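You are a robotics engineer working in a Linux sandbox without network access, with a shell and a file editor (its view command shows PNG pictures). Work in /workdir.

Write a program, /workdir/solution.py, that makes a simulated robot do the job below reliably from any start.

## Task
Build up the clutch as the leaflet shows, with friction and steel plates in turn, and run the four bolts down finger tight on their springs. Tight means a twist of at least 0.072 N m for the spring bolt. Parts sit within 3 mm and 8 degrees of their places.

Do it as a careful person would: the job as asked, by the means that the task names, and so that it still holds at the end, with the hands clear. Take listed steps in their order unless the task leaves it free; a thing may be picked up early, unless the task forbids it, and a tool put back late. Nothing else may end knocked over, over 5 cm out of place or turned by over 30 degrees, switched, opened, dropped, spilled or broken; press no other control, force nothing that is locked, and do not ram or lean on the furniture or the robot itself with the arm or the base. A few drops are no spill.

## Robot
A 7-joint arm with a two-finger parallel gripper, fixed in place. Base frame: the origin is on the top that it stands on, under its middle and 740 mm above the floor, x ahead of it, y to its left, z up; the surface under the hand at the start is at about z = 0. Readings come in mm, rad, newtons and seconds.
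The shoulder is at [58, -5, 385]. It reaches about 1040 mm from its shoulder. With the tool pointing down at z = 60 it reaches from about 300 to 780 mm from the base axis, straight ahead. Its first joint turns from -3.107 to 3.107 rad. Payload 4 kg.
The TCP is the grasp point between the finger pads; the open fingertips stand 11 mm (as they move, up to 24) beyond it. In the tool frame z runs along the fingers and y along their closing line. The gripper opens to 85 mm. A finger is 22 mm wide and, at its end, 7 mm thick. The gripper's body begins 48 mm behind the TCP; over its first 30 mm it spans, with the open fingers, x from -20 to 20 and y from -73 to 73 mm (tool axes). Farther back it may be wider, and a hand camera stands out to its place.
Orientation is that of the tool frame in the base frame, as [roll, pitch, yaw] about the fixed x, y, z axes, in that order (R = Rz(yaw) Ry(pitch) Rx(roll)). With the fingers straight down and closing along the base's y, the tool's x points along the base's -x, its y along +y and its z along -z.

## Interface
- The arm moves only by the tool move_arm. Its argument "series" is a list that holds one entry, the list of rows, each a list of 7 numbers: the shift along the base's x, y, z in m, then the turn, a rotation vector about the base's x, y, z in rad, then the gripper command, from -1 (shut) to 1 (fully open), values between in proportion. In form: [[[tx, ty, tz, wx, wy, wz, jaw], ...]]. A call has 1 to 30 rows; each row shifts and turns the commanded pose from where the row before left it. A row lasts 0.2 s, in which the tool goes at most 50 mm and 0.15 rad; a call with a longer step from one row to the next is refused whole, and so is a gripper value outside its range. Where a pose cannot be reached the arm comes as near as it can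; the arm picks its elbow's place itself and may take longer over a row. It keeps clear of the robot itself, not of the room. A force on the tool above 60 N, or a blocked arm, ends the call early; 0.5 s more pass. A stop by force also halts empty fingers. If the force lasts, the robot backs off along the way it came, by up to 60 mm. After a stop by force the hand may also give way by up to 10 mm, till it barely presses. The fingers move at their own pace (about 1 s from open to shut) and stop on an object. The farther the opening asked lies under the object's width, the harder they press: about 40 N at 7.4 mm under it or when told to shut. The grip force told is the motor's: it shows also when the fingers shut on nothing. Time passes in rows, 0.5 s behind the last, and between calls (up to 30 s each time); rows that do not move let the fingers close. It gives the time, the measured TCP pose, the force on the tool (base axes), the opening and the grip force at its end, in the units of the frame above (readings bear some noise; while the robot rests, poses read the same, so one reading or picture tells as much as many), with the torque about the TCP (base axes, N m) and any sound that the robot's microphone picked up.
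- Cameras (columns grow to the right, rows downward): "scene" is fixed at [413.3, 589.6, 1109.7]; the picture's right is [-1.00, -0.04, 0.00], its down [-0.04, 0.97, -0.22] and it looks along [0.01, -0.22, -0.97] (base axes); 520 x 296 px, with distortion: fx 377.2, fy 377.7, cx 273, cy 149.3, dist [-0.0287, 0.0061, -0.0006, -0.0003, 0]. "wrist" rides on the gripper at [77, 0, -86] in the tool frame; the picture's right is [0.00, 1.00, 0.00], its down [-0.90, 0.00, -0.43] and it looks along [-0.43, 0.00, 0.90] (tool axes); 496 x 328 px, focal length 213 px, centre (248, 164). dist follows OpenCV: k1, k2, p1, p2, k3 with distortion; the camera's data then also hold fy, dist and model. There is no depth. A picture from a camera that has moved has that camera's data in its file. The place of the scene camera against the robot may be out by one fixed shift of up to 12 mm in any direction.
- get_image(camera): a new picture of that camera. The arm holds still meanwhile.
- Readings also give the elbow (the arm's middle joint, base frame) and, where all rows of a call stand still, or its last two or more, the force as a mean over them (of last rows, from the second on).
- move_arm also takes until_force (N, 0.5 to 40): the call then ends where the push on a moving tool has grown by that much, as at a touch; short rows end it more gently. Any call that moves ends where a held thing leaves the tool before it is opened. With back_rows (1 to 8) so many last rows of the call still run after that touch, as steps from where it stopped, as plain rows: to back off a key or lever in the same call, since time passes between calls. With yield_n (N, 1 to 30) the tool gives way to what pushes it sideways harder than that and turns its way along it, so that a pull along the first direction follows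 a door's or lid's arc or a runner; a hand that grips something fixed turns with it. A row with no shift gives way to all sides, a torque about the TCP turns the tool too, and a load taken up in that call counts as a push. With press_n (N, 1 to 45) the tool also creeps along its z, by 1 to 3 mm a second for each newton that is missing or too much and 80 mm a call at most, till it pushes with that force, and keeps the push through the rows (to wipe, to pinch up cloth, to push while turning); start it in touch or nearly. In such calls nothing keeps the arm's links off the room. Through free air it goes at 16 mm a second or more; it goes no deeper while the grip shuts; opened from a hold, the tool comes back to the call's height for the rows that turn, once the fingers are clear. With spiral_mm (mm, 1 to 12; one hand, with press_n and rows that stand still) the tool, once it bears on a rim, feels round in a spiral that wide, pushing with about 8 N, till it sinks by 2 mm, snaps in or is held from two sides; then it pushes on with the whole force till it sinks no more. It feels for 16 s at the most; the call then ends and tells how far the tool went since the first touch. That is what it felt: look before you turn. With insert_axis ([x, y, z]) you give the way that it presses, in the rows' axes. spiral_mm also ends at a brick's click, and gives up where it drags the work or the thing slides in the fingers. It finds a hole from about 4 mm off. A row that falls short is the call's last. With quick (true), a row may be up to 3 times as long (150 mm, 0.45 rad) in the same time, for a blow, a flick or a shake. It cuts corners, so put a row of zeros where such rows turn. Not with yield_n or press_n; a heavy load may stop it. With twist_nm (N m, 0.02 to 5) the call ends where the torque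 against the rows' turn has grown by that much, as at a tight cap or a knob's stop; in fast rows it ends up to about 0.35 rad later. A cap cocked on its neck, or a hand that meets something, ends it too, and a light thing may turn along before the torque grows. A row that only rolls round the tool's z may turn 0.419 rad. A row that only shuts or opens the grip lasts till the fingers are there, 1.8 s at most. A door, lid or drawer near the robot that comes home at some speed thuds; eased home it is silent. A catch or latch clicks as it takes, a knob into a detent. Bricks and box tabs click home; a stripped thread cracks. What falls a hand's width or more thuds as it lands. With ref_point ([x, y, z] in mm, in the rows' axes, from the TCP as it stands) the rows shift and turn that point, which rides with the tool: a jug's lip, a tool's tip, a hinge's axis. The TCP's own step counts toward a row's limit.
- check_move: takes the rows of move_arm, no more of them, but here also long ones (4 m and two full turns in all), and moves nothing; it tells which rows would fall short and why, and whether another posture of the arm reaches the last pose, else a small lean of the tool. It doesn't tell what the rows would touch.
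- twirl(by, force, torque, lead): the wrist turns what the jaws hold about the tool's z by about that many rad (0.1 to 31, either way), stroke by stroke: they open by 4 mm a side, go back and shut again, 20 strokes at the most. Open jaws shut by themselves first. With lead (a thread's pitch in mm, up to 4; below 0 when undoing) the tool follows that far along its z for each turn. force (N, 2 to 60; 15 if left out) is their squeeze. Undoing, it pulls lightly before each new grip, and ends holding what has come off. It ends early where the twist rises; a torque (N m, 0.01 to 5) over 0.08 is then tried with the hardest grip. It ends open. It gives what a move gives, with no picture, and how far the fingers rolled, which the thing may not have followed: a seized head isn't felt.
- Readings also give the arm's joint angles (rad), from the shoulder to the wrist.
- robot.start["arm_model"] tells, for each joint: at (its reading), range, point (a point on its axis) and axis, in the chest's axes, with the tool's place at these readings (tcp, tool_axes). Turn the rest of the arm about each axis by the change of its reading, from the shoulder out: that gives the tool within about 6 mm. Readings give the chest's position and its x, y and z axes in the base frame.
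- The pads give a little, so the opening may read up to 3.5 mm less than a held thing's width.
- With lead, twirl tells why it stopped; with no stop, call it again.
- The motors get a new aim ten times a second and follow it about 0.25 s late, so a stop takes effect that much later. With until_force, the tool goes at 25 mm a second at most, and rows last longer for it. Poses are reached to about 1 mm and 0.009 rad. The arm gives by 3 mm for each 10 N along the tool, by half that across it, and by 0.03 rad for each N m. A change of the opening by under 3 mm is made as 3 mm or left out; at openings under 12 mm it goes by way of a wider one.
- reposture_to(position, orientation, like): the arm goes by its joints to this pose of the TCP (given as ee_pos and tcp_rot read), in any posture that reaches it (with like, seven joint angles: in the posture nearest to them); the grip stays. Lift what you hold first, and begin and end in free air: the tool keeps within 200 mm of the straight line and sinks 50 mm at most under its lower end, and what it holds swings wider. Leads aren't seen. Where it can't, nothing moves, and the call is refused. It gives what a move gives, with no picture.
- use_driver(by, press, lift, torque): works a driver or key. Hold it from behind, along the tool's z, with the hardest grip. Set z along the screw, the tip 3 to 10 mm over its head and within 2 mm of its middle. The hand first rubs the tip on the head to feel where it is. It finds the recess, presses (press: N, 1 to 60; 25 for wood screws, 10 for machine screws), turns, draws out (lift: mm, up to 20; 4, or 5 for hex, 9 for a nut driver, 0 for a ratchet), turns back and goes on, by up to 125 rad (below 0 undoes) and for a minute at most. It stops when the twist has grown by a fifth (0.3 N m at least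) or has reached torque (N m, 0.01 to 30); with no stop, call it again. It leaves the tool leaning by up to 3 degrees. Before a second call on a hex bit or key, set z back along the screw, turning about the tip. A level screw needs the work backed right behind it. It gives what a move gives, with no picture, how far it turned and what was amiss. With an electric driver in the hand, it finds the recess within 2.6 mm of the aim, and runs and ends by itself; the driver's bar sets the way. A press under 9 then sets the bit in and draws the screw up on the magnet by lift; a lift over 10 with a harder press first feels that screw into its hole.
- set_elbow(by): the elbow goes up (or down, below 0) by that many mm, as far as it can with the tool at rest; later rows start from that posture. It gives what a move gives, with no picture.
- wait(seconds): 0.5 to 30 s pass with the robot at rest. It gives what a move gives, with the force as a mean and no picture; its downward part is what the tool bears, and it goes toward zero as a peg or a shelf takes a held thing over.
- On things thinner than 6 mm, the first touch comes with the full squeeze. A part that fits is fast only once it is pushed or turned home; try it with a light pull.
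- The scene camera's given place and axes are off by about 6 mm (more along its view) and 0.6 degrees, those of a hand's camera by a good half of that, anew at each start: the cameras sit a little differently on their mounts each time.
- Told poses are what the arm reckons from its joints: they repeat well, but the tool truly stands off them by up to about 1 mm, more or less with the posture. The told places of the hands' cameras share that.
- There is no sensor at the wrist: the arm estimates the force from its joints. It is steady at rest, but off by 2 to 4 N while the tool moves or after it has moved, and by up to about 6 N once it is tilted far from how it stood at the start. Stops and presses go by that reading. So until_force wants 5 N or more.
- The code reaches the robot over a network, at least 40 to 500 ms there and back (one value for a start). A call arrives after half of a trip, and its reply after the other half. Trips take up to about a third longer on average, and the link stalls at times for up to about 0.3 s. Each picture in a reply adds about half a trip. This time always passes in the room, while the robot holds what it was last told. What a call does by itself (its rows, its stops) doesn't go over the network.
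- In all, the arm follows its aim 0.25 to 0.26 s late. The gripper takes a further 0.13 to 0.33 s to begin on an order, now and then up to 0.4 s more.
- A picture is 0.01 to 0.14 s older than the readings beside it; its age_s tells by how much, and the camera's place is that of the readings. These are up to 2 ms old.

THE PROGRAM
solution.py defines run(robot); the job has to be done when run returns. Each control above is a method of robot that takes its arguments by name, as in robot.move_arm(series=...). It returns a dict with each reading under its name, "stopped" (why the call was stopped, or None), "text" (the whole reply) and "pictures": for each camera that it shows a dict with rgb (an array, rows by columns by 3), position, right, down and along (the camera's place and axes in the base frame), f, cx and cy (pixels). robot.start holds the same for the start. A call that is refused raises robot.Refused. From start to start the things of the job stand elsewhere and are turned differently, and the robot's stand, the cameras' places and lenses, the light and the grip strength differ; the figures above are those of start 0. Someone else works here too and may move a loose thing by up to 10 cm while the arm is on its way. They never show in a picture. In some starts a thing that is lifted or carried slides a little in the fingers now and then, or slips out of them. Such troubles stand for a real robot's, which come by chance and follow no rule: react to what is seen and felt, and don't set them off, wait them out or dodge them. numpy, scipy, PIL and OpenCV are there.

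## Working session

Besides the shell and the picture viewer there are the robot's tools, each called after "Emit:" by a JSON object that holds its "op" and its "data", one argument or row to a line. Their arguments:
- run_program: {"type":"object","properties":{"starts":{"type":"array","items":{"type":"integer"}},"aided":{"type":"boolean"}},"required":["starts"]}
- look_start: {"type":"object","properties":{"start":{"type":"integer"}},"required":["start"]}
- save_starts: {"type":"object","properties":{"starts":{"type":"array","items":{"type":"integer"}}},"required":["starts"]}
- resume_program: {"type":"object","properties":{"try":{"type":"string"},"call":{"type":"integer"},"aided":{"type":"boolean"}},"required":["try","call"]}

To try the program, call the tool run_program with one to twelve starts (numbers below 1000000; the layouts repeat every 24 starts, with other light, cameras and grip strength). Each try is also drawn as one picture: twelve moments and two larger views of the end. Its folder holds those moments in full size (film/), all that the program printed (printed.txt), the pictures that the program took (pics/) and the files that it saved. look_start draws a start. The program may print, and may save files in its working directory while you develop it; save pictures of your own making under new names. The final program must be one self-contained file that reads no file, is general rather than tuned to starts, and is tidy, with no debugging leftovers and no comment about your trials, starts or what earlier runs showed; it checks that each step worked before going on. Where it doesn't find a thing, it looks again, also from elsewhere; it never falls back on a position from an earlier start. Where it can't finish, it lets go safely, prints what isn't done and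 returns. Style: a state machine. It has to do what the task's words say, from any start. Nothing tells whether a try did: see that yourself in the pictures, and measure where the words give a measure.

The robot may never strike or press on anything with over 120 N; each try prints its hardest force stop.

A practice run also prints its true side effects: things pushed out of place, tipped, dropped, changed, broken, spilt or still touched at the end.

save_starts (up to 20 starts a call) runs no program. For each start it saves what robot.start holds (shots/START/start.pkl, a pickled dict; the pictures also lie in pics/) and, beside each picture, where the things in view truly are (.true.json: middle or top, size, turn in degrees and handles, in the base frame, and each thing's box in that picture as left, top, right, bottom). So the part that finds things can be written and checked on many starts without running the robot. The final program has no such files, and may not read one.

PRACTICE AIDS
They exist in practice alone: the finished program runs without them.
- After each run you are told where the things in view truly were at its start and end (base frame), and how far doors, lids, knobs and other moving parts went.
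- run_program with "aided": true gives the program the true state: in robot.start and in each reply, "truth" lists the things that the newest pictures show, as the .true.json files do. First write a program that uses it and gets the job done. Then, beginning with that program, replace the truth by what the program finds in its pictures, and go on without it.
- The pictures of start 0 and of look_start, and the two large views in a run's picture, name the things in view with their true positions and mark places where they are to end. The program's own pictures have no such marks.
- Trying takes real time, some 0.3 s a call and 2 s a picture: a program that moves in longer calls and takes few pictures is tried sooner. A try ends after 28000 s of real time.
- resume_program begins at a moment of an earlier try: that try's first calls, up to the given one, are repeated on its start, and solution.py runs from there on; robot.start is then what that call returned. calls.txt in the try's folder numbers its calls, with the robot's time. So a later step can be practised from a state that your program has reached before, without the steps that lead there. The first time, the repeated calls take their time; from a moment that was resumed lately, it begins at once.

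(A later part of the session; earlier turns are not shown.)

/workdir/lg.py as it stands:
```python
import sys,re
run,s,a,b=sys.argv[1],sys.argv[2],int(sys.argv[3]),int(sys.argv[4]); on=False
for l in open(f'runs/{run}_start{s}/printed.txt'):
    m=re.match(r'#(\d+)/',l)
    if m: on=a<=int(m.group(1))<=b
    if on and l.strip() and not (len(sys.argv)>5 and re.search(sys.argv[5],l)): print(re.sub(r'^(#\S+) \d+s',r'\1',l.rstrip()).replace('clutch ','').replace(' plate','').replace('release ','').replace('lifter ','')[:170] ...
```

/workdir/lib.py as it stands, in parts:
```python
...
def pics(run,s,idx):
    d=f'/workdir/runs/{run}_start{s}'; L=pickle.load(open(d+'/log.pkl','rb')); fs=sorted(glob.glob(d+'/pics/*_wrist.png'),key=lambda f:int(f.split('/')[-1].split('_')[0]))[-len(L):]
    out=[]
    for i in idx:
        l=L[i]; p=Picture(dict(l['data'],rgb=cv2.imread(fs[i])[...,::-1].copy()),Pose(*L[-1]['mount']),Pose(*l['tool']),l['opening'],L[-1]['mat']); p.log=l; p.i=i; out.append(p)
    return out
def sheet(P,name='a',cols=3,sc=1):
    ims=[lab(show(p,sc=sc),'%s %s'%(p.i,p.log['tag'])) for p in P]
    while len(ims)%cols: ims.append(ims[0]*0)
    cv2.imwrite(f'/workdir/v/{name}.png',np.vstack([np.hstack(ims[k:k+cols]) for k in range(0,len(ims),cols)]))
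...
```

Emit:
{"op": "run_program", "data": {
  "starts": [145,149,150,151,132,133,134,135,136,139,140,141],
  "aided": true
}}

```text
start 145: the program ran to its end; ended at 2723 s after 1014 calls; force stops 0; side effects: none; picture: runs/030_start145/film.png
truly, at the start (base frame, mm): friction plate middle [178.0, 837.0, 14.0], turned -86.0 degrees; steel plate middle [192.0, 232.0, 13.0], turned -77.0 degrees; friction plate middle [128.0, 689.0, 14.0], turned -86.0 degrees; steel plate middle [199.0, 84.0, 13.0], turned -55.0 degrees; friction plate middle [326.0, 788.0, 14.0], turned -86.0 degrees; steel plate middle [348.0, 239.0, 13.0], turned -33.0 degrees; friction plate middle [276.0, 640.0, 14.0], turned -86.0 degrees; clutch pressure plate middle [287.0, 39.0, 22.0], turned 68.0 degrees; release bearing middle [140.0, 340.0, 24.0], turned -89.0 degrees; lifter pin middle [424.0, 521.0, 12.0], turned 126.0 degrees; clutch spring middle [135.0, 524.0, 34.0], turned -89.0 degrees; clutch spring middle [136.0, 478.0, 34.0], turned -89.0 degrees; clutch spring middle [137.0, 432.0, 34.0], turned -89.0 degrees; clutch spring middle [138.0, 386.0, 34.0], turned -89.0 degrees; spring bolt middle [407.0, 350.0, 10.0], turned 151.0 degrees; spring bolt middle [309.0, 553.0, 10.0], turned -161.0 degrees
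truly, at the end (base frame, mm): friction plate middle [319.0, 440.0, 57.0], turned -180.0 degrees; clutch pressure plate middle [319.0, 440.0, 67.0], turned 180.0 degrees; release bearing middle [319.0, 440.0, 76.0], turned -75.0 degrees; lifter pin middle [319.0, 440.0, 79.0], turned 142.0 degrees; spring bolt middle [300.0, 420.0, 88.0], turned 63.0 degrees; spring bolt middle [300.0, 460.0, 88.0], turned 155.0 degrees; spring bolt middle [340.0, 460.0, 88.0], turned -141.0 degrees; spring bolt middle [340.0, 420.0, 88.0], turned -119.0 degrees; spring block middle [160.0, 432.0, 14.0], turned -89.0 degrees; clutch leaflet middle [577.0, 430.0, 133.0], turned -90.0 degrees; steel plate rest middle [273.0, 162.0, 6.0], turned -88.0 degrees; friction plate rest middle [227.0, 738.0, 6.0], turned -108.0 degrees

start 149: the program ran to its end; ended at 2280 s after 923 calls; force stops 0; side effects: none; picture: runs/030_start149/film.png
truly, at the start (base frame, mm): friction plate middle [257.0, 839.0, 14.0], turned -84.0 degrees; steel plate middle [218.0, 199.0, 13.0], turned -69.0 degrees; friction plate middle [213.0, 689.0, 14.0], turned -84.0 degrees; steel plate middle [243.0, 53.0, 13.0], turned -47.0 degrees; friction plate middle [407.0, 794.0, 14.0], turned -84.0 degrees; steel plate middle [372.0, 226.0, 13.0], turned -25.0 degrees; friction plate middle [362.0, 645.0, 14.0], turned -84.0 degrees; clutch pressure plate middle [387.0, 125.0, 22.0], turned 135.0 degrees; release bearing middle [197.0, 348.0, 24.0], turned -90.0 degrees; lifter pin middle [483.0, 367.0, 12.0], turned 49.0 degrees; clutch spring middle [197.0, 532.0, 34.0], turned -90.0 degrees; clutch spring middle [197.0, 486.0, 34.0], turned -90.0 degrees; clutch spring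 middle [197.0, 440.0, 34.0], turned -90.0 degrees; clutch spring middle [197.0, 394.0, 34.0], turned -90.0 degrees; spring bolt middle [86.0, 568.0, 10.0], turned 45.0 degrees; spring bolt middle [66.0, 458.0, 10.0], turned 157.0 degrees
truly, at the end (base frame, mm): friction plate middle [370.0, 441.0, 57.0], turned 180.0 degrees; clutch pressure plate middle [370.0, 440.0, 67.0], turned 90.0 degrees; release bearing middle [370.0, 439.0, 76.0], turned -59.0 degrees; lifter pin middle [369.0, 439.0, 79.0], turned 50.0 degrees; spring bolt middle [390.0, 460.0, 88.0], turned -122.0 degrees; spring bolt middle [350.0, 420.0, 88.0], turned 103.0 degrees; spring bolt middle [390.0, 420.0, 88.0], turned -84.0 degrees; spring bolt middle [350.0, 460.0, 89.0], turned -60.0 degrees; spring block middle [220.0, 440.0, 14.0], turned -90.0 degrees; clutch leaflet middle [613.0, 470.0, 133.0], turned -92.0 degrees; steel plate rest middle [308.0, 140.0, 6.0], turned -80.0 degrees; friction plate rest middle [310.0, 742.0, 6.0], turned -107.0 degrees

start 150: the program ran to its end; ended at 2606 s after 892 calls; force stops 0; side effects: none; picture: runs/030_start150/film.png
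truly, at the start (base frame, mm): friction plate middle [258.0, 813.0, 14.0], turned -71.0 degrees; steel plate middle [190.0, 215.0, 13.0], turned -71.0 degrees; friction plate middle [250.0, 657.0, 14.0], turned -71.0 degrees; steel plate middle [211.0, 68.0, 13.0], turned -49.0 degrees; friction plate middle [414.0, 804.0, 14.0], turned -71.0 degrees; steel plate middle [344.0, 237.0, 13.0], turned -27.0 degrees; friction plate middle [405.0, 649.0, 14.0], turned -71.0 degrees; clutch pressure plate middle [455.0, 78.0, 9.0], turned -22.0 degrees; release bearing middle [197.0, 348.0, 24.0], turned -90.0 degrees; clutch spring middle [197.0, 532.0, 34.0], turned -90.0 degrees; clutch spring middle [197.0, 486.0, 34.0], turned -90.0 degrees; clutch spring middle [197.0, 440.0, 34.0], turned -90.0 degrees; clutch spring middle [197.0, 394.0, 34.0], turned -90.0 degrees; spring bolt middle [109.0, 573.0, 10.0], turned -171.0 degrees; spring bolt middle [92.0, 382.0, 10.0], turned -159.0 degrees; spring bolt middle [49.0, 376.0, 10.0], turned -170.0 degrees
truly, at the end (base frame, mm): friction plate middle [370.0, 440.0, 57.0], turned -136.0 degrees; clutch pressure plate middle [369.0, 440.0, 67.0], turned 0.0 degrees; release bearing middle [369.0, 440.0, 76.0], turned -55.0 degrees; lifter pin middle [369.0, 440.0, 79.0], turned 121.0 degrees; spring bolt middle [390.0, 420.0, 88.0], turned -56.0 degrees; spring bolt middle [350.0, 420.0, 88.0], turned -53.0 degrees; spring bolt middle [350.0, 460.0, 89.0], turned -58.0 degrees; spring bolt middle [390.0, 460.0, 88.0], turned -103.0 degrees; spring block middle [220.0, 440.0, 14.0], turned -90.0 degrees; clutch leaflet middle [621.0, 463.0, 133.0], turned -89.0 degrees; friction plate rest middle [332.0, 731.0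, 6.0], turned -93.0 degrees; steel plate rest middle [277.0, 153.0, 6.0], turned -82.0 degrees

start 151: the program ran to its end; ended at 2491 s after 1119 calls; force stops 0; side effects: none; picture: runs/030_start151/film.png
truly, at the start (base frame, mm): friction plate middle [16.0, 259.0, 14.0], turned 12.0 degrees; steel plate middle [644.0, 174.0, 13.0], turned 17.0 degrees; friction plate middle [170.0, 232.0, 14.0], turned 12.0 degrees; steel plate middle [791.0, 189.0, 13.0], turned 39.0 degrees; friction plate middle [43.0, 413.0, 14.0], turned 12.0 degrees; steel plate middle [628.0, 329.0, 13.0], turned 61.0 degrees; friction plate middle [197.0, 385.0, 14.0], turned 12.0 degrees; clutch pressure plate middle [656.0, 257.0, 23.0], turned 121.0 degrees; release bearing middle [502.0, 197.0, 24.0], turned 0.0 degrees; lifter pin middle [318.0, 286.0, 12.0], turned 161.0 degrees; clutch spring middle [318.0, 197.0, 34.0], turned 0.0 degrees; clutch spring middle [364.0, 197.0, 34.0], turned 0.0 degrees; clutch spring middle [410.0, 197.0, 34.0], turned 0.0 degrees; clutch spring middle [456.0, 197.0, 34.0], turned 0.0 degrees; spring bolt middle [303.0, 139.0, 10.0], turned -114.0 degrees; spring bolt middle [519.0, 341.0, 10.0], turned 147.0 degrees
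truly, at the end (base frame, mm): friction plate middle [410.0, 370.0, 57.0], turned 0.0 degrees; clutch pressure plate middle [410.0, 370.0, 67.0], turned 180.0 degrees; release bearing middle [410.0, 370.0, 76.0], turned 101.0 degrees; lifter pin middle [410.0, 370.0, 79.0], turned 162.0 degrees; spring bolt middle [430.0, 350.0, 88.0], turned -126.0 degrees; spring bolt middle [390.0, 350.0, 89.0], turned -146.0 degrees; spring bolt middle [390.0, 390.0, 88.0], turned 136.0 degrees; spring bolt middle [430.0, 390.0, 88.0], turned 141.0 degrees; spring block middle [410.0, 220.0, 14.0], turned 0.0 degrees; clutch leaflet middle [410.0, 624.0, 133.0], turned 0.0 degrees; steel plate rest middle [710.0, 259.0, 6.0], turned 6.0 degrees; friction plate rest middle [106.0, 322.0, 6.0], turned -10.0 degrees

start 132: the program ran to its end; ended at 2394 s after 934 calls; force stops 0; side effects: none; picture: runs/030_start132/film.png
truly, at the start (base frame, mm): friction plate middle [613.0, 430.0, 14.0], turned -127.0 degrees; steel plate middle [261.0, -57.0, 13.0], turned -122.0 degrees; friction plate middle [479.0, 351.0, 14.0], turned -127.0 degrees; steel plate middle [161.0, -166.0, 13.0], turned -100.0 degrees; friction plate middle [693.0, 296.0, 14.0], turned -127.0 degrees; steel plate middle [376.0, -163.0, 13.0], turned -78.0 degrees; friction plate middle [559.0, 216.0, 14.0], turned -127.0 degrees; clutch pressure plate middle [353.0, -326.0, 9.0], turned -28.0 degrees; release bearing middle [293.0, 56.0, 24.0], turned -134.0 degrees; lifter pin middle [242.0, 207.0, 12.0], turned -36.0 degrees; clutch spring middle [421.0, 188.0, 34.0], turned -134.0 degrees; clutch spring middle [389.0, 155.0, 34.0], turned -134.0 degrees; clutch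 spring middle [357.0, 122.0, 34.0], turned -134.0 degrees; clutch spring middle [325.0, 89.0, 34.0], turned -134.0 degrees; spring bolt middle [389.0, -30.0, 12.0], turned -102.0 degrees; spring bolt middle [531.0, 123.0, 10.0], turned 161.0 degrees
truly, at the end (base frame, mm): friction plate middle [467.0, 14.0, 57.0], turned 180.0 degrees; clutch pressure plate middle [466.0, 14.0, 67.0], turned -45.0 degrees; release bearing middle [466.0, 14.0, 76.0], turned -120.0 degrees; lifter pin middle [466.0, 14.0, 79.0], turned -80.0 degrees; spring bolt middle [439.0, 14.0, 88.0], turned 178.0 degrees; spring bolt middle [467.0, -14.0, 88.0], turned 114.0 degrees; spring bolt middle [495.0, 14.0, 88.0], turned 71.0 degrees; spring bolt middle [467.0, 42.0, 89.0], turned 84.0 degrees; spring block middle [374.0, 106.0, 14.0], turned -134.0 degrees; clutch leaflet middle [643.0, -166.0, 133.0], turned -136.0 degrees; steel plate rest middle [268.0, -165.0, 6.0], turned -133.0 degrees

start 133: the program ran to its end; ended at 2169 s after 888 calls; force stops 0; side effects: none; picture: runs/030_start133/film.png
truly, at the start (base frame, mm): friction plate middle [135.0, 820.0, 14.0], turned -61.0 degrees; steel plate middle [220.0, 210.0, 13.0], turned -74.0 degrees; friction plate middle [153.0, 665.0, 14.0], turned -61.0 degrees; steel plate middle [232.0, 62.0, 13.0], turned -52.0 degrees; friction plate middle [290.0, 838.0, 14.0], turned -61.0 degrees; steel plate middle [375.0, 222.0, 13.0], turned -30.0 degrees; friction plate middle [308.0, 683.0, 14.0], turned -61.0 degrees; clutch pressure plate middle [345.0, 253.0, 23.0], turned 81.0 degrees; release bearing middle [147.0, 348.0, 24.0], turned -90.0 degrees; lifter pin middle [73.0, 516.0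, 12.0], turned -88.0 degrees; clutch spring middle [147.0, 532.0, 34.0], turned -90.0 degrees; clutch spring middle [147.0, 486.0, 34.0], turned -90.0 degrees; clutch spring middle [147.0, 440.0, 34.0], turned -90.0 degrees; clutch spring middle [147.0, 394.0, 34.0], turned -90.0 degrees; spring bolt middle [346.0, 553.0, 10.0], turned 153.0 degrees; spring bolt middle [90.0, 457.0, 10.0], turned 109.0 degrees
truly, at the end (base frame, mm): friction plate middle [320.0, 440.0, 57.0], turned -45.0 degrees; clutch pressure plate middle [320.0, 440.0, 67.0], turned -180.0 degrees; release bearing middle [320.0, 440.0, 76.0], turned -77.0 degrees; lifter pin middle [320.0, 439.0, 79.0], turned -103.0 degrees; spring bolt middle [300.0, 460.0, 89.0], turned -4.0 degrees; spring bolt middle [300.0, 420.0, 88.0], turned 179.0 degrees; spring bolt middle [340.0, 420.0, 88.0], turned -151.0 degrees; spring bolt middle [340.0, 460.0, 88.0], turned 116.0 degrees; clutch leaflet middle [575.0, 439.0, 133.0], turned -91.0 degrees; spring block middle [171.0, 440.0, 14.0], turned -90.0 degrees; steel plate rest middle [304.0, 142.0, 6.0], turned -85.0 degrees; friction plate rest middle [221.0, 751.0, 6.0], turned -83.0 degrees

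start 134: the program ran to its end; ended at 2126 s after 884 calls; force stops 0; side effects: none; picture: runs/030_start134/film.png
truly, at the start (base frame, mm): friction plate middle [202.0, 226.0, 14.0], turned -39.0 degrees; steel plate middle [640.0, -281.0, 13.0], turned -35.0 degrees; friction plate middle [276.0, 89.0, 14.0], turned -39.0 degrees; steel plate middle [742.0, -388.0, 13.0], turned -13.0 degrees; friction plate middle [340.0, 300.0, 14.0], turned -39.0 degrees; steel plate middle [753.0, -173.0, 13.0], turned 9.0 degrees; friction plate middle [413.0, 162.0, 14.0], turned -39.0 degrees; clutch pressure plate middle [782.0, -276.0, 19.0], turned -45.0 degrees; release bearing middle [507.0, -215.0, 24.0], turned -43.0 degrees; lifter pin middle [342.0, -142.0, 12.0], turned 95.0 degrees; clutch spring middle [373.0, -89.0, 34.0], turned -43.0 degrees; clutch spring middle [406.0, -121.0, 34.0], turned -43.0 degrees; clutch spring middle [440.0, -152.0, 34.0], turned -43.0 degrees; clutch spring middle [473.0, -184.0, 34.0], turned -43.0 degrees; spring bolt middle [286.0, -181.0, 10.0], turned 41.0 degrees; spring bolt middle [322.0, -107.0, 10.0], turned -66.0 degrees
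truly, at the end (base frame, mm): friction plate middle [551.0, -28.0, 57.0], turned -45.0 degrees; clutch pressure plate middle [552.0, -28.0, 67.0], turned 45.0 degrees; release bearing middle [552.0, -27.0, 76.0], turned -58.0 degrees; lifter pin middle [552.0, -27.0, 79.0], turned 155.0 degrees; clutch spring middle [580.0, -28.0, 76.0], turned -14.0 degrees; clutch spring middle [524.0, -28.0, 77.0], turned 16.0 degrees; clutch spring middle [552.0, -56.0, 77.0], turned -102.0 degrees; spring bolt middle [552.0, 0.0, 88.0], turned 152.0 degrees; spring bolt middle [552.0, -56.0, 88.0], turned -169.0 degrees; spring bolt middle [524.0, -28.0, 89.0], turned -107.0 degrees; spring bolt middle [580.0, -28.0, 88.0], turned 139.0 degrees; spring block middle [455.0, -135.0, 14.0], turned -43.0 degrees; clutch leaflet middle [741.0, 137.0, 133.0], turned -46.0 degrees; steel plate rest middle [747.0, -280.0, 6.0], turned -46.0 degrees; friction plate rest middle [307.0, 198.0, 6.0], turned -63.0 degrees

start 135: the program ran to its end; ended at 2394 s after 922 calls; force stops 0; side effects: none; picture: runs/030_start135/film.png
truly, at the start (base frame, mm): friction plate middle [229.0, 659.0, 14.0], turned -59.0 degrees; steel plate middle [273.0, 87.0, 13.0], turned -76.0 degrees; friction plate middle [252.0, 505.0, 14.0], turned -59.0 degrees; steel plate middle [281.0, -61.0, 13.0], turned -54.0 degrees; friction plate middle [383.0, 682.0, 14.0], turned -59.0 degrees; steel plate middle [428.0, 96.0, 13.0], turned -32.0 degrees; friction plate middle [407.0, 528.0, 14.0], turned -59.0 degrees; clutch pressure plate middle [345.0, 11.0, 19.0], turned -95.0 degrees; release bearing middle [197.0, 198.0, 24.0], turned -90.0 degrees; lifter pin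 middle [501.0, 274.0, 12.0], turned 76.0 degrees; clutch spring middle [197.0, 382.0, 34.0], turned -90.0 degrees; clutch spring middle [197.0, 336.0, 34.0], turned -90.0 degrees; clutch spring middle [197.0, 290.0, 34.0], turned -90.0 degrees; clutch spring middle [197.0, 244.0, 34.0], turned -90.0 degrees; spring bolt middle [344.0, 378.0, 12.0], turned 56.0 degrees; spring bolt middle [455.0, 375.0, 10.0], turned 78.0 degrees
truly, at the end (base frame, mm): friction plate middle [370.0, 290.0, 57.0], turned -45.0 degrees; clutch pressure plate middle [370.0, 290.0, 67.0], turned -90.0 degrees; release bearing middle [370.0, 290.0, 76.0], turned -77.0 degrees; lifter pin middle [370.0, 290.0, 79.0], turned 59.0 degrees; spring bolt middle [350.0, 270.0, 88.0], turned -74.0 degrees; spring bolt middle [390.0, 310.0, 88.0], turned 162.0 degrees; spring bolt middle [350.0, 310.0, 88.0], turned -82.0 degrees; spring bolt middle [390.0, 270.0, 88.0], turned 20.0 degrees; spring block middle [221.0, 290.0, 14.0], turned -90.0 degrees; clutch leaflet middle [624.0, 290.0, 133.0], turned -90.0 degrees; steel plate rest middle [355.0, 18.0, 6.0], turned -87.0 degrees; friction plate rest middle [318.0, 594.0, 6.0], turned -81.0 degrees

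start 136: the program ran to its end; ended at 2814 s after 1119 calls; force stops 0; side effects: none; picture: runs/030_start136/film.png
truly, at the start (base frame, mm): friction plate middle [785.0, -245.0, 14.0], turned -167.0 degrees; steel plate middle [193.0, -206.0, 13.0], turned -170.0 degrees; friction plate middle [631.0, -219.0, 14.0], turned -167.0 degrees; steel plate middle [45.0, -204.0, 13.0], turned -148.0 degrees; friction plate middle [759.0, -398.0, 14.0], turned -167.0 degrees; steel plate middle [192.0, -362.0, 13.0], turned -126.0 degrees; friction plate middle [605.0, -373.0, 14.0], turned -167.0 degrees; clutch pressure plate middle [88.0, -443.0, 15.0], turned 33.0 degrees; release bearing middle [298.0, -197.0, 24.0], turned -180.0 degrees; lifter pin middle [504.0, -354.0, 12.0], turned -108.0 degrees; clutch spring middle [482.0, -197.0, 34.0], turned -180.0 degrees; clutch spring middle [436.0, -197.0, 34.0], turned -180.0 degrees; clutch spring middle [390.0, -197.0, 34.0], turned -180.0 degrees; clutch spring middle [344.0, -197.0, 34.0], turned -180.0 degrees; spring bolt middle [423.0, -271.0, 7.0], turned -12.0 degrees; spring bolt middle [478.0, -337.0, 12.0], turned 35.0 degrees
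truly, at the end (base frame, mm): friction plate middle [390.0, -370.0, 57.0], turned 135.0 degrees; clutch pressure plate middle [389.0, -370.0, 67.0], turned 0.0 degrees; release bearing middle [389.0, -370.0, 76.0], turned -166.0 degrees; lifter pin middle [389.0, -370.0, 79.0], turned -124.0 degrees; clutch spring middle [409.0, -390.0, 76.0], turned -170.0 degrees; clutch spring middle [409.0, -350.0, 77.0], turned 101.0 degrees; spring bolt middle [370.0, -390.0, 88.0], turned 33.0 degrees; spring bolt middle [410.0, -350.0, 89.0], turned 175.0 degrees; spring bolt middle [410.0, -390.0, 88.0], turned 108.0 degrees; spring bolt middle [370.0, -350.0, 88.0], turned 97.0 degrees; spring block middle [385.0, -225.0, 14.0], turned -180.0 degrees; clutch leaflet middle [390.0, -624.0, 133.0], turned 180.0 degrees; steel plate rest middle [119.0, -283.0, 6.0], turned 179.0 degrees; friction plate rest middle [695.0, -309.0, 6.0], turned 171.0 degrees

start 139: the program ran to its end; ended at 2211 s after 888 calls; force stops 0; side effects: none; picture: runs/030_start139/film.png
truly, at the start (base frame, mm): friction plate middle [801.0, 372.0, 14.0], turned -121.0 degrees; steel plate middle [325.0, 13.0, 13.0], turned -124.0 degrees; friction plate middle [676.0, 278.0, 14.0], turned -121.0 degrees; steel plate middle [221.0, -92.0, 13.0], turned -102.0 degrees; friction plate middle [895.0, 247.0, 14.0], turned -121.0 degrees; steel plate middle [436.0, -97.0, 13.0], turned -80.0 degrees; friction plate middle [770.0, 154.0, 14.0], turned -121.0 degrees; clutch pressure plate middle [329.0, -6.0, 23.0], turned -17.0 degrees; release bearing middle [385.0, 107.0, 24.0], turned -135.0 degrees; lifter pin middle [501.0, 99.0, 12.0], turned 98.0 degrees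; clutch spring middle [515.0, 237.0, 34.0], turned -135.0 degrees; clutch spring middle [483.0, 204.0, 34.0], turned -135.0 degrees; clutch spring middle [450.0, 172.0, 34.0], turned -135.0 degrees; clutch spring middle [418.0, 139.0, 34.0], turned -135.0 degrees; spring bolt middle [471.0, 325.0, 10.0], turned -64.0 degrees; spring bolt middle [604.0, -83.0, 10.0], turned -47.0 degrees
truly, at the end (base frame, mm): friction plate middle [573.0, 50.0, 57.0], turned -90.0 degrees; clutch pressure plate middle [573.0, 49.0, 67.0], turned -45.0 degrees; release bearing middle [573.0, 49.0, 76.0], turned -104.0 degrees; lifter pin middle [572.0, 49.0, 79.0], turned 77.0 degrees; spring bolt middle [601.0, 49.0, 88.0], turned -44.0 degrees; spring bolt middle [573.0, 21.0, 88.0], turned -60.0 degrees; spring bolt middle [545.0, 49.0, 88.0], turned 11.0 degrees; spring bolt middle [573.0, 77.0, 89.0], turned 172.0 degrees; spring block middle [467.0, 156.0, 14.0], turned -135.0 degrees; clutch leaflet middle [753.0, -138.0, 133.0], turned -135.0 degrees; steel plate rest middle [332.0, -92.0, 6.0], turned -135.0 degrees; friction plate rest middle [785.0, 263.0, 6.0], turned -143.0 degrees

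start 140: the program ran to its end; ended at 2232 s after 963 calls; force stops 0; side effects: none; picture: runs/030_start140/film.png
truly, at the start (base frame, mm): friction plate middle [671.0, 362.0, 14.0], turned -156.0 degrees; steel plate middle [93.0, 425.0, 13.0], turned -180.0 degrees; friction plate middle [515.0, 357.0, 14.0], turned -156.0 degrees; steel plate middle [-52.0, 453.0, 13.0], turned -158.0 degrees; friction plate middle [676.0, 206.0, 14.0], turned -156.0 degrees; steel plate middle [64.0, 272.0, 13.0], turned -136.0 degrees; friction plate middle [520.0, 201.0, 14.0], turned -156.0 degrees; clutch pressure plate middle [-51.0, 275.0, 21.0], turned 106.0 degrees; release bearing middle [198.0, 403.0, 24.0], turned -180.0 degrees; clutch spring middle [382.0, 403.0, 34.0], turned 180.0 degrees; clutch spring middle [336.0, 403.0, 34.0], turned 180.0 degrees; clutch spring middle [290.0, 403.0, 34.0], turned 180.0 degrees; clutch spring middle [244.0, 403.0, 34.0], turned 180.0 degrees; clutch leaflet middle [388.0, -10.0, 133.0], turned -180.0 degrees; friction plate rest middle [595.0, 282.0, 6.0], turned -178.0 degrees
truly, at the end (base frame, mm): friction plate middle [290.0, 230.0, 57.0], turned 0.0 degrees; clutch pressure plate middle [290.0, 230.0, 67.0], turned 0.0 degrees; release bearing middle [289.0, 230.0, 76.0], turned 148.0 degrees; lifter pin middle [289.0, 230.0, 79.0], turned 0.0 degrees; spring bolt middle [270.0, 250.0, 88.0], turned 21.0 degrees; spring bolt middle [270.0, 210.0, 88.0], turned 85.0 degrees; spring bolt middle [310.0, 250.0, 89.0], turned 30.0 degrees; spring bolt middle [310.0, 210.0, 88.0], turned 0.0 degrees; clutch leaflet middle [388.0, -10.0, 133.0], turned -180.0 degrees; spring block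 middle [291.0, 380.0, 14.0], turned 180.0 degrees; friction plate rest middle [595.0, 282.0, 6.0], turned -178.0 degrees; steel plate rest middle [6.0, 363.0, 6.0], turned 169.0 degrees

start 141: the program ran to its end; ended at 2540 s after 975 calls; force stops 0; side effects: none; picture: runs/030_start141/film.png
truly, at the start (base frame, mm): friction plate middle [709.0, 353.0, 14.0], turned -114.0 degrees; steel plate middle [308.0, -82.0, 13.0], turned -115.0 degrees; friction plate middle [596.0, 246.0, 14.0], turned -114.0 degrees; steel plate middle [221.0, -202.0, 13.0], turned -93.0 degrees; friction plate middle [816.0, 239.0, 14.0], turned -114.0 degrees; steel plate middle [434.0, -173.0, 13.0], turned -71.0 degrees; friction plate middle [703.0, 132.0, 14.0], turned -114.0 degrees; clutch pressure plate middle [459.0, -59.0, 19.0], turned -98.0 degrees; release bearing middle [350.0, 71.0, 24.0], turned -135.0 degrees; lifter pin middle [362.0, 185.0, 12.0], turned -115.0 degrees; clutch spring middle [480.0, 201.0, 34.0], turned -135.0 degrees; clutch spring middle [448.0, 169.0, 34.0], turned -135.0 degrees; clutch spring middle [415.0, 136.0, 34.0], turned -135.0 degrees; clutch spring middle [383.0, 104.0, 34.0], turned -135.0 degrees; spring bolt middle [391.0, 233.0, 10.0], turned 88.0 degrees; spring bolt middle [521.0, 119.0, 10.0], turned -2.0 degrees
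truly, at the end (base frame, mm): friction plate middle [538.0, 14.0, 57.0], turned -90.0 degrees; clutch pressure plate middle [537.0, 14.0, 67.0], turned -45.0 degrees; release bearing middle [537.0, 14.0, 76.0], turned -123.0 degrees; lifter pin middle [537.0, 14.0, 79.0], turned -125.0 degrees; clutch spring middle [566.0, 14.0, 76.0], turned -123.0 degrees; clutch spring middle [537.0, 42.0, 77.0], turned 148.0 degrees; clutch spring middle [510.0, 14.0, 77.0], turned -149.0 degrees; spring bolt middle [537.0, -14.0, 88.0], turned 146.0 degrees; spring bolt middle [537.0, 42.0, 89.0], turned -15.0 degrees; spring bolt middle [565.0, 14.0, 88.0], turned -144.0 degrees; spring bolt middle [509.0, 14.0, 88.0], turned 93.0 degrees; spring block middle [431.0, 120.0, 14.0], turned -135.0 degrees; clutch leaflet middle [685.0, -205.0, 133.0], turned -135.0 degrees; steel plate rest middle [327.0, -188.0, 6.0], turned -126.0 degrees; friction plate rest middle [706.0, 242.0, 6.0], turned -137.0 degrees
```

```bash
cd /workdir; cat summ.py | head -30; python summ.py 030 | cut -c1-220
```

```text
import sys,glob,re,collections
run=sys.argv[1]
for d in sorted(glob.glob(f'runs/{run}_start*'),key=lambda d:int(d.split('start')[1])):
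    s=d.split('start')[1]
    if len(sys.argv)>2 and s not in sys.argv[2:]: continue
    L=[l.rstrip() for l in open(d+'/printed.txt') if l.strip()]
    C=collections.OrderedDict()
    for i,l in enumerate(L):
        if l.startswith('Trouble'):
            p=L[i-1]; m=re.match(r"(#\d+/\d+) \S+ !! (\w+) \('?([a-z]*)[^,]*, (\d+)\)",p)
            k=(m.group(2),m.group(4),l[9:90]) if m else ('?','?',l[9:90])
            C.setdefault(k,[]).append(m.group(1) if m else '')
        if re.search(r' check .* False False',l): C.setdefault(('check','',l.split(' check ')[1]),[]).append(l.split()[0])
        if '!!BUG' in l: C.setdefault(('BUG','',''),[]).append(str(i))
    end=[l for l in L if ' end ' in l]
    print(s,'OK' if any(l.startswith('The clutch is') for l in L) else 'FAIL',end[-1] if end else '')
    for k,v in C.items(): print('    ',*k,v[0],'x%d'%len(v) if len(v)>1 else '')
132 OK #934/205 2394s end 18 cpu 125.01
     put 16 the bolt's thread has not caught #761/173 
133 OK #888/197 2169s end 18 cpu 102.77
134 OK #884/198 2126s end 18 cpu 96.06
135 OK #922/205 2394s end 18 cpu 118.60
136 OK #1119/260 2813s end 18 cpu 162.91
     put 3 the part slipped out of the fingers #125/37 
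     put 4 the part slipped out of the fingers #186/52 
     pick 6 the part slipped out of the fingers #260/69 
     put 14 the bolt is not seen in the fingers #553/140 x2
     put 16 the part slipped out of the fingers #765/183 
     inspect 16 the bolt is not where it was thought to be #776/187 
     put 17 the part slipped out of the fingers #964/224 
     inspect 17 the bolt is not where it was thought to be #975/228 
     put 17 the bolt has slid in the fingers #1051/246 
139 OK #888/200 2210s end 18 cpu 98.60
140 OK #963/201 2232s end 18 cpu 97.20
141 OK #975/218 2540s end 18 cpu 109.35
     pick 0 the pressure plate has slid in the fingers and is put back #43/16 x4
145 OK #1014/216 2723s end 18 cpu 138.82
     pick 5 the steel plate has slid in the fingers and is put back #228/55 
     pick 7 the pressure plate was not gripped as planned #302/72 
149 OK #923/202 2280s end 18 cpu 107.18
150 OK #892/197 2605s end 18 cpu 107.76
     pick 5 the steel plate has slid in the fingers and is put back #202/51 
151 OK #1119/234 2491s end 18 cpu 116.11
     pick 3 the part slipped out of the fingers #142/41 
     put 8 the part slipped out of the fingers #373/80 
     inspect 8 the release bearing is not where it was thought to be #384/84 
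     put 14 the bolt's thread has not caught #710/158 
     put 15 the bolt's thread has not caught #821/178 
     put 16 the part slipped out of the fingers #875/187 
     pick 16 the part slipped out of the fingers #947/200 
```

```bash
cd /workdir && python lg.py 030 141 30 110 'measure|      T'; echo; python lg.py 030 136 535 600 'measure'; echo; python lg.py 030 132 745 790 measure; python lg.py 030 151 700 725 measure;  python lg.py 030 145 290 330 measure; grep -c REFUSED runs/030_start*/printed.txt | tr '\n' ' '
```

```text
#31/14 ===== 0 pressure [-106.8 4.2 19.0] tilt 3 2
#31/14 plan bench 0.00 w 33.20 43.20 lean 2.01 [0.0 -0.0 18.0] t 1.20
#34/15 hover pressure 0.86 [-0.3 -0.4 -0.1 | 0.1 -0.2 0.3]
#37/15 grip 32.80 33.20 [0.8 -0.6 -0.0 | -0.1 0.2 0.1]
#40/16 hold pressure 56 0.41 0.75 [-8.6 -1.1 0.1 | -0.8 -33.1 5.7] 32.80
#43/16 !! pick ('pressure', 0) tcp [-107.1 2.9 69.3] w 43.20
Trouble: the pressure has slid in the fingers and is put back
#49/18 ===== 0 pressure [-114.3 -0.2 19.8] tilt 3 2
#49/18 plan bench 0.00 w 33.20 43.20 lean 3.13 [0.0 0.0 18.0] t 0.18
#52/19 hover pressure 0.86 [0.4 -0.1 -0.2 | 0.5 0.1 -0.7]
#57/19 grip 32.80 33.20 [-0.6 -0.8 0.8 | 0.0 0.1 -0.2]
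#60/20 hold pressure 38 0.35 0.76 [4.1 -0.6 -0.8 | -0.6 19.9 -0.0] 32.80
#62/20 !! pick ('pressure', 0) tcp [-113.9 -1.5 44.3] w 43.50
Trouble: the pressure has slid in the fingers and is put back
#70/23 block 0.80 [-0.3 -0.4 0.0 | 0.0 0.0 -0.1]
#70/23 ===== 0 pressure [-113.9 -1.0 19.3] tilt 3 2
#70/23 plan bench 0.00 w 33.20 43.20 lean 15.63 [-0.0 0.0 18.0] t 1.43
#74/24 hover pressure 0.83 [0.1 -0.1 0.6 | -0.4 -0.1 -0.4]
#78/24 grip 32.80 33.20 [0.5 0.3 0.4 | 0.0 0.2 -0.1]
#81/25 hold pressure 20 0.42 0.89 [-4.8 1.0 1.1 | -3.4 -18.4 -4.1] 33.20
#84/25 !! pick ('pressure', 0) tcp [-113.6 4.3 45.1] w 43.50
Trouble: the pressure has slid in the fingers and is put back
#90/27 ===== 0 pressure [-112.6 0.2 19.4] tilt 3 2
#90/27 plan bench 0.00 w 33.20 43.20 lean 15.56 [0.0 0.0 18.0] t 0.78
#94/28 hover pressure 0.88 [-0.1 -0.8 0.3 | -0.1 -0.0 0.7]
#98/28 grip 32.80 33.20 [-0.8 0.5 -0.3 | 0.1 -0.1 -0.1]
#101/29 hold pressure 40 0.32 0.74 [4.9 -2.2 2.5 | 6.4 15.6 -3.2] 33.20
#107/29 !! pick ('pressure', 0) tcp [-116.5 5.1 58.1] w 43.50
Trouble: the pressure has slid in the fingers and is put back

#537/137 block 0.82 [0.2 0.7 0.0 | 0.0 0.0 0.0]
#537/137 ===== 14 bolt [81.3 337.4 8.0] tilt 61 2
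#537/137 plan block 0.00 w 19.00 29.00 lean 15.00 [4.0 0.0 20.0] t 3.82
#540/138 hover bolt 0.83 [0.3 -0.4 0.0 | -0.0 -0.0 0.0]
#543/138 grip 18.40 19.00 [-0.0 -1.2 0.1 | 0.1 0.1 0.2]
#546/139 hold bolt 2 0.71 0.78 [-4.9 0.1 6.6 | 0.0 9.1 0.0] 18.40
#548 REFUSED [0.08, 0.6, -0.06, 2.1, -2.44, -0.45, 1.28] [-0.62, 0.8, 0.0, 1.89, -1.55, 0.45, 0.53] [465.0, -25.0, 150.0] [592.0, -215.0, 142.0] True  it found no way the
#553/140 hold bolt 2 0.41 0.41 [0.6 0.3 0.4 | -0.0 0.0 -0.0] 18.40
#553/140 !! put ('bolt', 14) tcp [-102.8 107.0 69.1] w 18.40
Trouble: the bolt is not seen in the fingers
#556/141 hold bolt 2 0.41 0.41 [0.7 0.2 0.3 | -0.0 -0.0 -0.0] 18.40
#556/141 !! put ('bolt', 14) tcp [-102.7 107.2 69.7] w 18.40
Trouble: the bolt is not seen in the fingers
#559/142 hold bolt 2 0.48 0.48 [2.0 0.4 0.3 | -0.0 0.0 -0.0] 18.40
#559/142 drift 0.81 [-0.5 -1.4 0.4 | 0.0 0.0 -0.2]
#564/142 down True [0.2 0.6 3.7 | 0.2 0.0 0.5] [2.5 2.9 1.6]
#565/142 spiral [0.9 1.4 -2.1 | 0.4 -0.3 0.3] [3.6 4.7 9.8]
#575/145 block 0.44 [-4.5 -0.1 0.0 | 0.0 0.0 0.5]
#585/150 block anew [-5.2 -6.1 0.0 | 0.0 0.0 -0.0]
#585/150 ===== 14 bolt [-94.8 121.0 18.5] tilt 0 2
#585/150 plan basket 0.00 w 11.00 21.00 lean 0.00 [0.0 0.0 21.0] t 0.37
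#589/151 hover bolt 0.88 [0.1 0.3 0.0 | 0.0 0.0 0.0]
#592/151 grip 11.90 11.00 [0.4 -0.4 0.1 | -0.0 -0.0 0.1]
#595/152 hold bolt 2 0.84 0.84 [-1.3 0.2 0.0 | -0.0 -0.0 -0.0] 11.90
#598/153 hold bolt 2 0.88 0.88 [-1.1 -0.3 0.0 | -0.0 -0.0 -0.0] 11.90
#598/153 drift 0.84 [0.2 -0.2 0.2 | 0.0 0.0 0.1]

#748/171 grip 12.00 11.00 [-0.5 -0.2 0.5 | 0.0 -0.0 0.1]
#751/172 hold bolt 2 0.88 0.88 [0.5 -0.4 0.0 | -0.0 0.0 -0.0] 12.00
#754/173 hold bolt 2 0.87 0.87 [-0.3 -0.4 -0.0 | -0.0 -0.0 0.0] 12.00
#754/173 drift 0.94 [0.0 -0.4 -0.0 | 0.0 0.0 0.3]
#757/173 down True [-0.0 1.2 -0.6 | 0.2 0.3 0.0] [-0.6 1.1 2.0]
#758/173 spiral [0.3 1.5 -0.9 | -0.5 0.7 2.7] [-3.0 1.3 10.8]
#761/173 pull [-1.0 -0.9 6.6 | 0.0 0.1 -34.5] [4.3 2.2 -19.2]
#761/173 !! put ('bolt', 16) tcp [-20.0 19.0 128.8] w 12.00
Trouble: the bolt's thread has not caught
#767/175 seat bolt 0.89 0 [0.3 -0.2 0.5 | -2.0 0.1 0.0]
#767/175 check bolt True False tighten
#770/176 hover bolt 0.92 [0.4 0.0 0.0 | 0.0 0.0 0.0]
#773/176 twirl 7.99 [-0.6 -0.4 5.6] 0.29 18.80
#775/176 twirl 7.99 [-0.6 -0.1 5.0] 0.61 18.80
#777/176 twirl 7.99 [-0.6 -0.3 3.4] 0.51 18.80
#779/176 twirl 7.99 [-0.4 -0.2 1.7] 0.47 18.80
#781/176 twirl 5.69 [-0.6 -0.0 1.6] 0.27 18.80 the twist at the wrist rose to the torque asked for
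#783/176 twirl 0.04 [-0.8 -0.4 1.4] 0.38 18.80 the twist at the wrist rose to the torque asked for
#790/178 seat bolt 0.85 0 [0.0 0.1 -0.4 | 0.6 -0.9 0.1]
#790/178 check bolt True True choose
#700/157 hold bolt 2 0.84 0.84 [-0.4 -0.1 -0.0 | 0.0 0.0 -0.0] 13.60
#703/158 hold bolt 2 0.86 0.86 [-0.1 -0.3 -0.0 | 0.0 0.0 -0.0] 13.60
#703/158 drift 0.91 [-0.1 -0.4 0.2 | 0.0 0.0 -0.1]
#706/158 down True [-0.2 0.6 -0.1 | 0.2 -0.0 -0.1] [-0.5 3.3 -0.5]
#707/158 spiral [-0.0 1.0 -1.2 | 0.1 -0.2 1.1] [0.7 -0.6 7.4]
#710/158 pull [-0.9 -2.2 5.6 | -0.1 0.1 -34.4] [5.9 2.2 -15.7]
#710/158 !! put ('bolt', 14) tcp [20.3 20.4 127.6] w 12.00
Trouble: the bolt's thread has not caught
#716/160 seat bolt 0.92 0 [-0.4 -0.2 0.4 | -1.9 0.5 -0.1]
#716/160 check bolt True False tighten
#719/161 hover bolt 0.93 [-0.2 -0.2 0.0 | 0.0 0.0 0.0]
#722/161 twirl 7.99 [0.4 -0.2 5.5] 0.21 18.80
#724/161 twirl 7.99 [0.2 -0.0 5.6] 0.55 18.80
#290/69 seat friction 0.75 0.81 [-0.0 0.2 0.2 | -0.1 0.2 0.2]
#290/69 check friction True False choose
#294/71 ===== 7 pressure [70.5 339.0 9.1] tilt 0 2
      T pressure [70.9 339.8 9.0] yaw 90 tilt 0
#294/71 plan basket 0.00 w 33.20 43.20 lean 0.00 [0.0 0.0 18.0] t 0.05
#297/72 hover pressure 0.91 [-0.2 -0.1 -0.8 | -0.3 -0.1 0.0]
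#302/72 grip 0.00 33.20 [-0.2 -0.5 -0.4 | 0.1 0.1 0.1]
#302/72 !! pick ('pressure', 7) tcp [70.2 339.4 31.4] w 0.00
Trouble: the pressure was not gripped as planned
#313/76 aslant 0.87 1.00 [114.9 300.0 -1.0] 0.28 True
#313/76 aslant 0.87 1.00 [114.9 300.0 -1.0] 0.27 True
#313/76 aslant 0.87 1.00 [114.9 300.0 -1.0] 0.28 True
#313/76 aslant 0.87 1.00 [114.9 300.0 -1.0] 0.27 True
#313/76 aslant 0.88 1.00 [114.9 300.0 -1.0] 0.27 True
#313/76 aslant 0.87 1.00 [114.9 300.0 -1.0] 0.28 True
#313/76 aslant 0.87 1.00 [114.9 300.0 -1.0] 0.27 True
#313/76 aslant 0.45 0.87 [115.4 300.0 3.3] 10.81 False
#313/76 aslant 0.37 0.73 [112.8 301.5 12.7] 20.15 False
#313/76 aslant 0.33 0.77 [113.3 299.2 13.7] 21.10 False
#313/76 aslant 0.40 0.80 [115.3 300.3 9.4] 17.76 False
#313/76 aslant 0.49 0.85 [115.0 299.3 2.7] 12.86 False
#313/76 aslant 0.35 0.66 [114.6 301.4 15.9] 26.91 False
#313/76 aslant 0.38 0.74 [115.4 299.8 10.0] 22.19 False
#317/78 aslant 0.96 1.00 [114.9 300.2 -1.0] 0.15 True
#317/78 ===== 7 pressure [114.9 300.2 8.2] tilt 0 2
      T pressure [115.8 299.7 9.0] yaw 95 tilt 0
#317/78 plan basket 0.00 w 33.20 43.20 lean 0.15 [0.0 0.0 18.0] t 0.07
#320/79 hover pressure 0.90 [0.3 -0.1 -0.0 | 0.1 -0.4 -0.0]
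#323/79 grip 32.80 33.20 [0.6 0.4 0.3 | -0.2 -0.3 0.1]
#326/80 hold pressure 1 0.87 0.87 [0.6 0.3 -0.5 | -0.1 0.0 -0.1] 32.80
#330/81 hold pressure 1 0.91 0.91 [-0.1 -0.1 0.1 | -0.0 -0.0 0.0] 32.80
#330/81 drift 0.86 [-0.2 0.2 0.1 | 0.0 0.0 0.0]
runs/030_start132/printed.txt:8 runs/030_start133/printed.txt:7 runs/030_start134/printed.txt:9 runs/030_start135/printed.txt:5 runs/030_start136/printed.txt:4 runs/030_start139/printed.txt:13 runs/030_start140/printed.txt:32 runs/030_start141/printed.txt:7 runs/030_start145/printed.txt:18 runs/030_start149/printed.txt:14 runs/030_start150/printed.txt:10 runs/030_start151/printed.txt:39 
```

```bash
cd /workdir && python lg.py 030 141 108 135 'measure|      T'; python - <<'EOF'
exec(open('lib.py').read())
P=pics('030',141,[14,15,16,20,25,29]); sheet(P,cols=3)
EOF
```

```text
#113/31 ===== 0 pressure [-116.8 0.7 30.2] tilt 19 2
#113/31 plan bench 0.00 w 33.20 43.20 lean 26.88 [0.0 0.0 18.0] t 0.99
#116/32 hover pressure 0.94 [0.3 0.1 -0.2 | 0.2 0.1 0.3]
#119/32 grip 32.80 33.20 [0.2 0.2 0.3 | -0.2 -0.1 -0.0]
#122/33 hold pressure 1 0.82 0.82 [0.0 -0.3 -0.1 | -0.2 -0.3 0.3] 32.80
#127/33 down False [-0.1 0.1 -0.0 | 0.1 -0.1 0.1] [0.4 -0.1 -1.1]
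#134/35 ===== 0 friction [205.3 122.9 13.5] tilt 0 2
#134/35 plan basket 0.00 w 11.70 21.70 lean 5.00 [0.0 0.0 16.7] t 1.40
```

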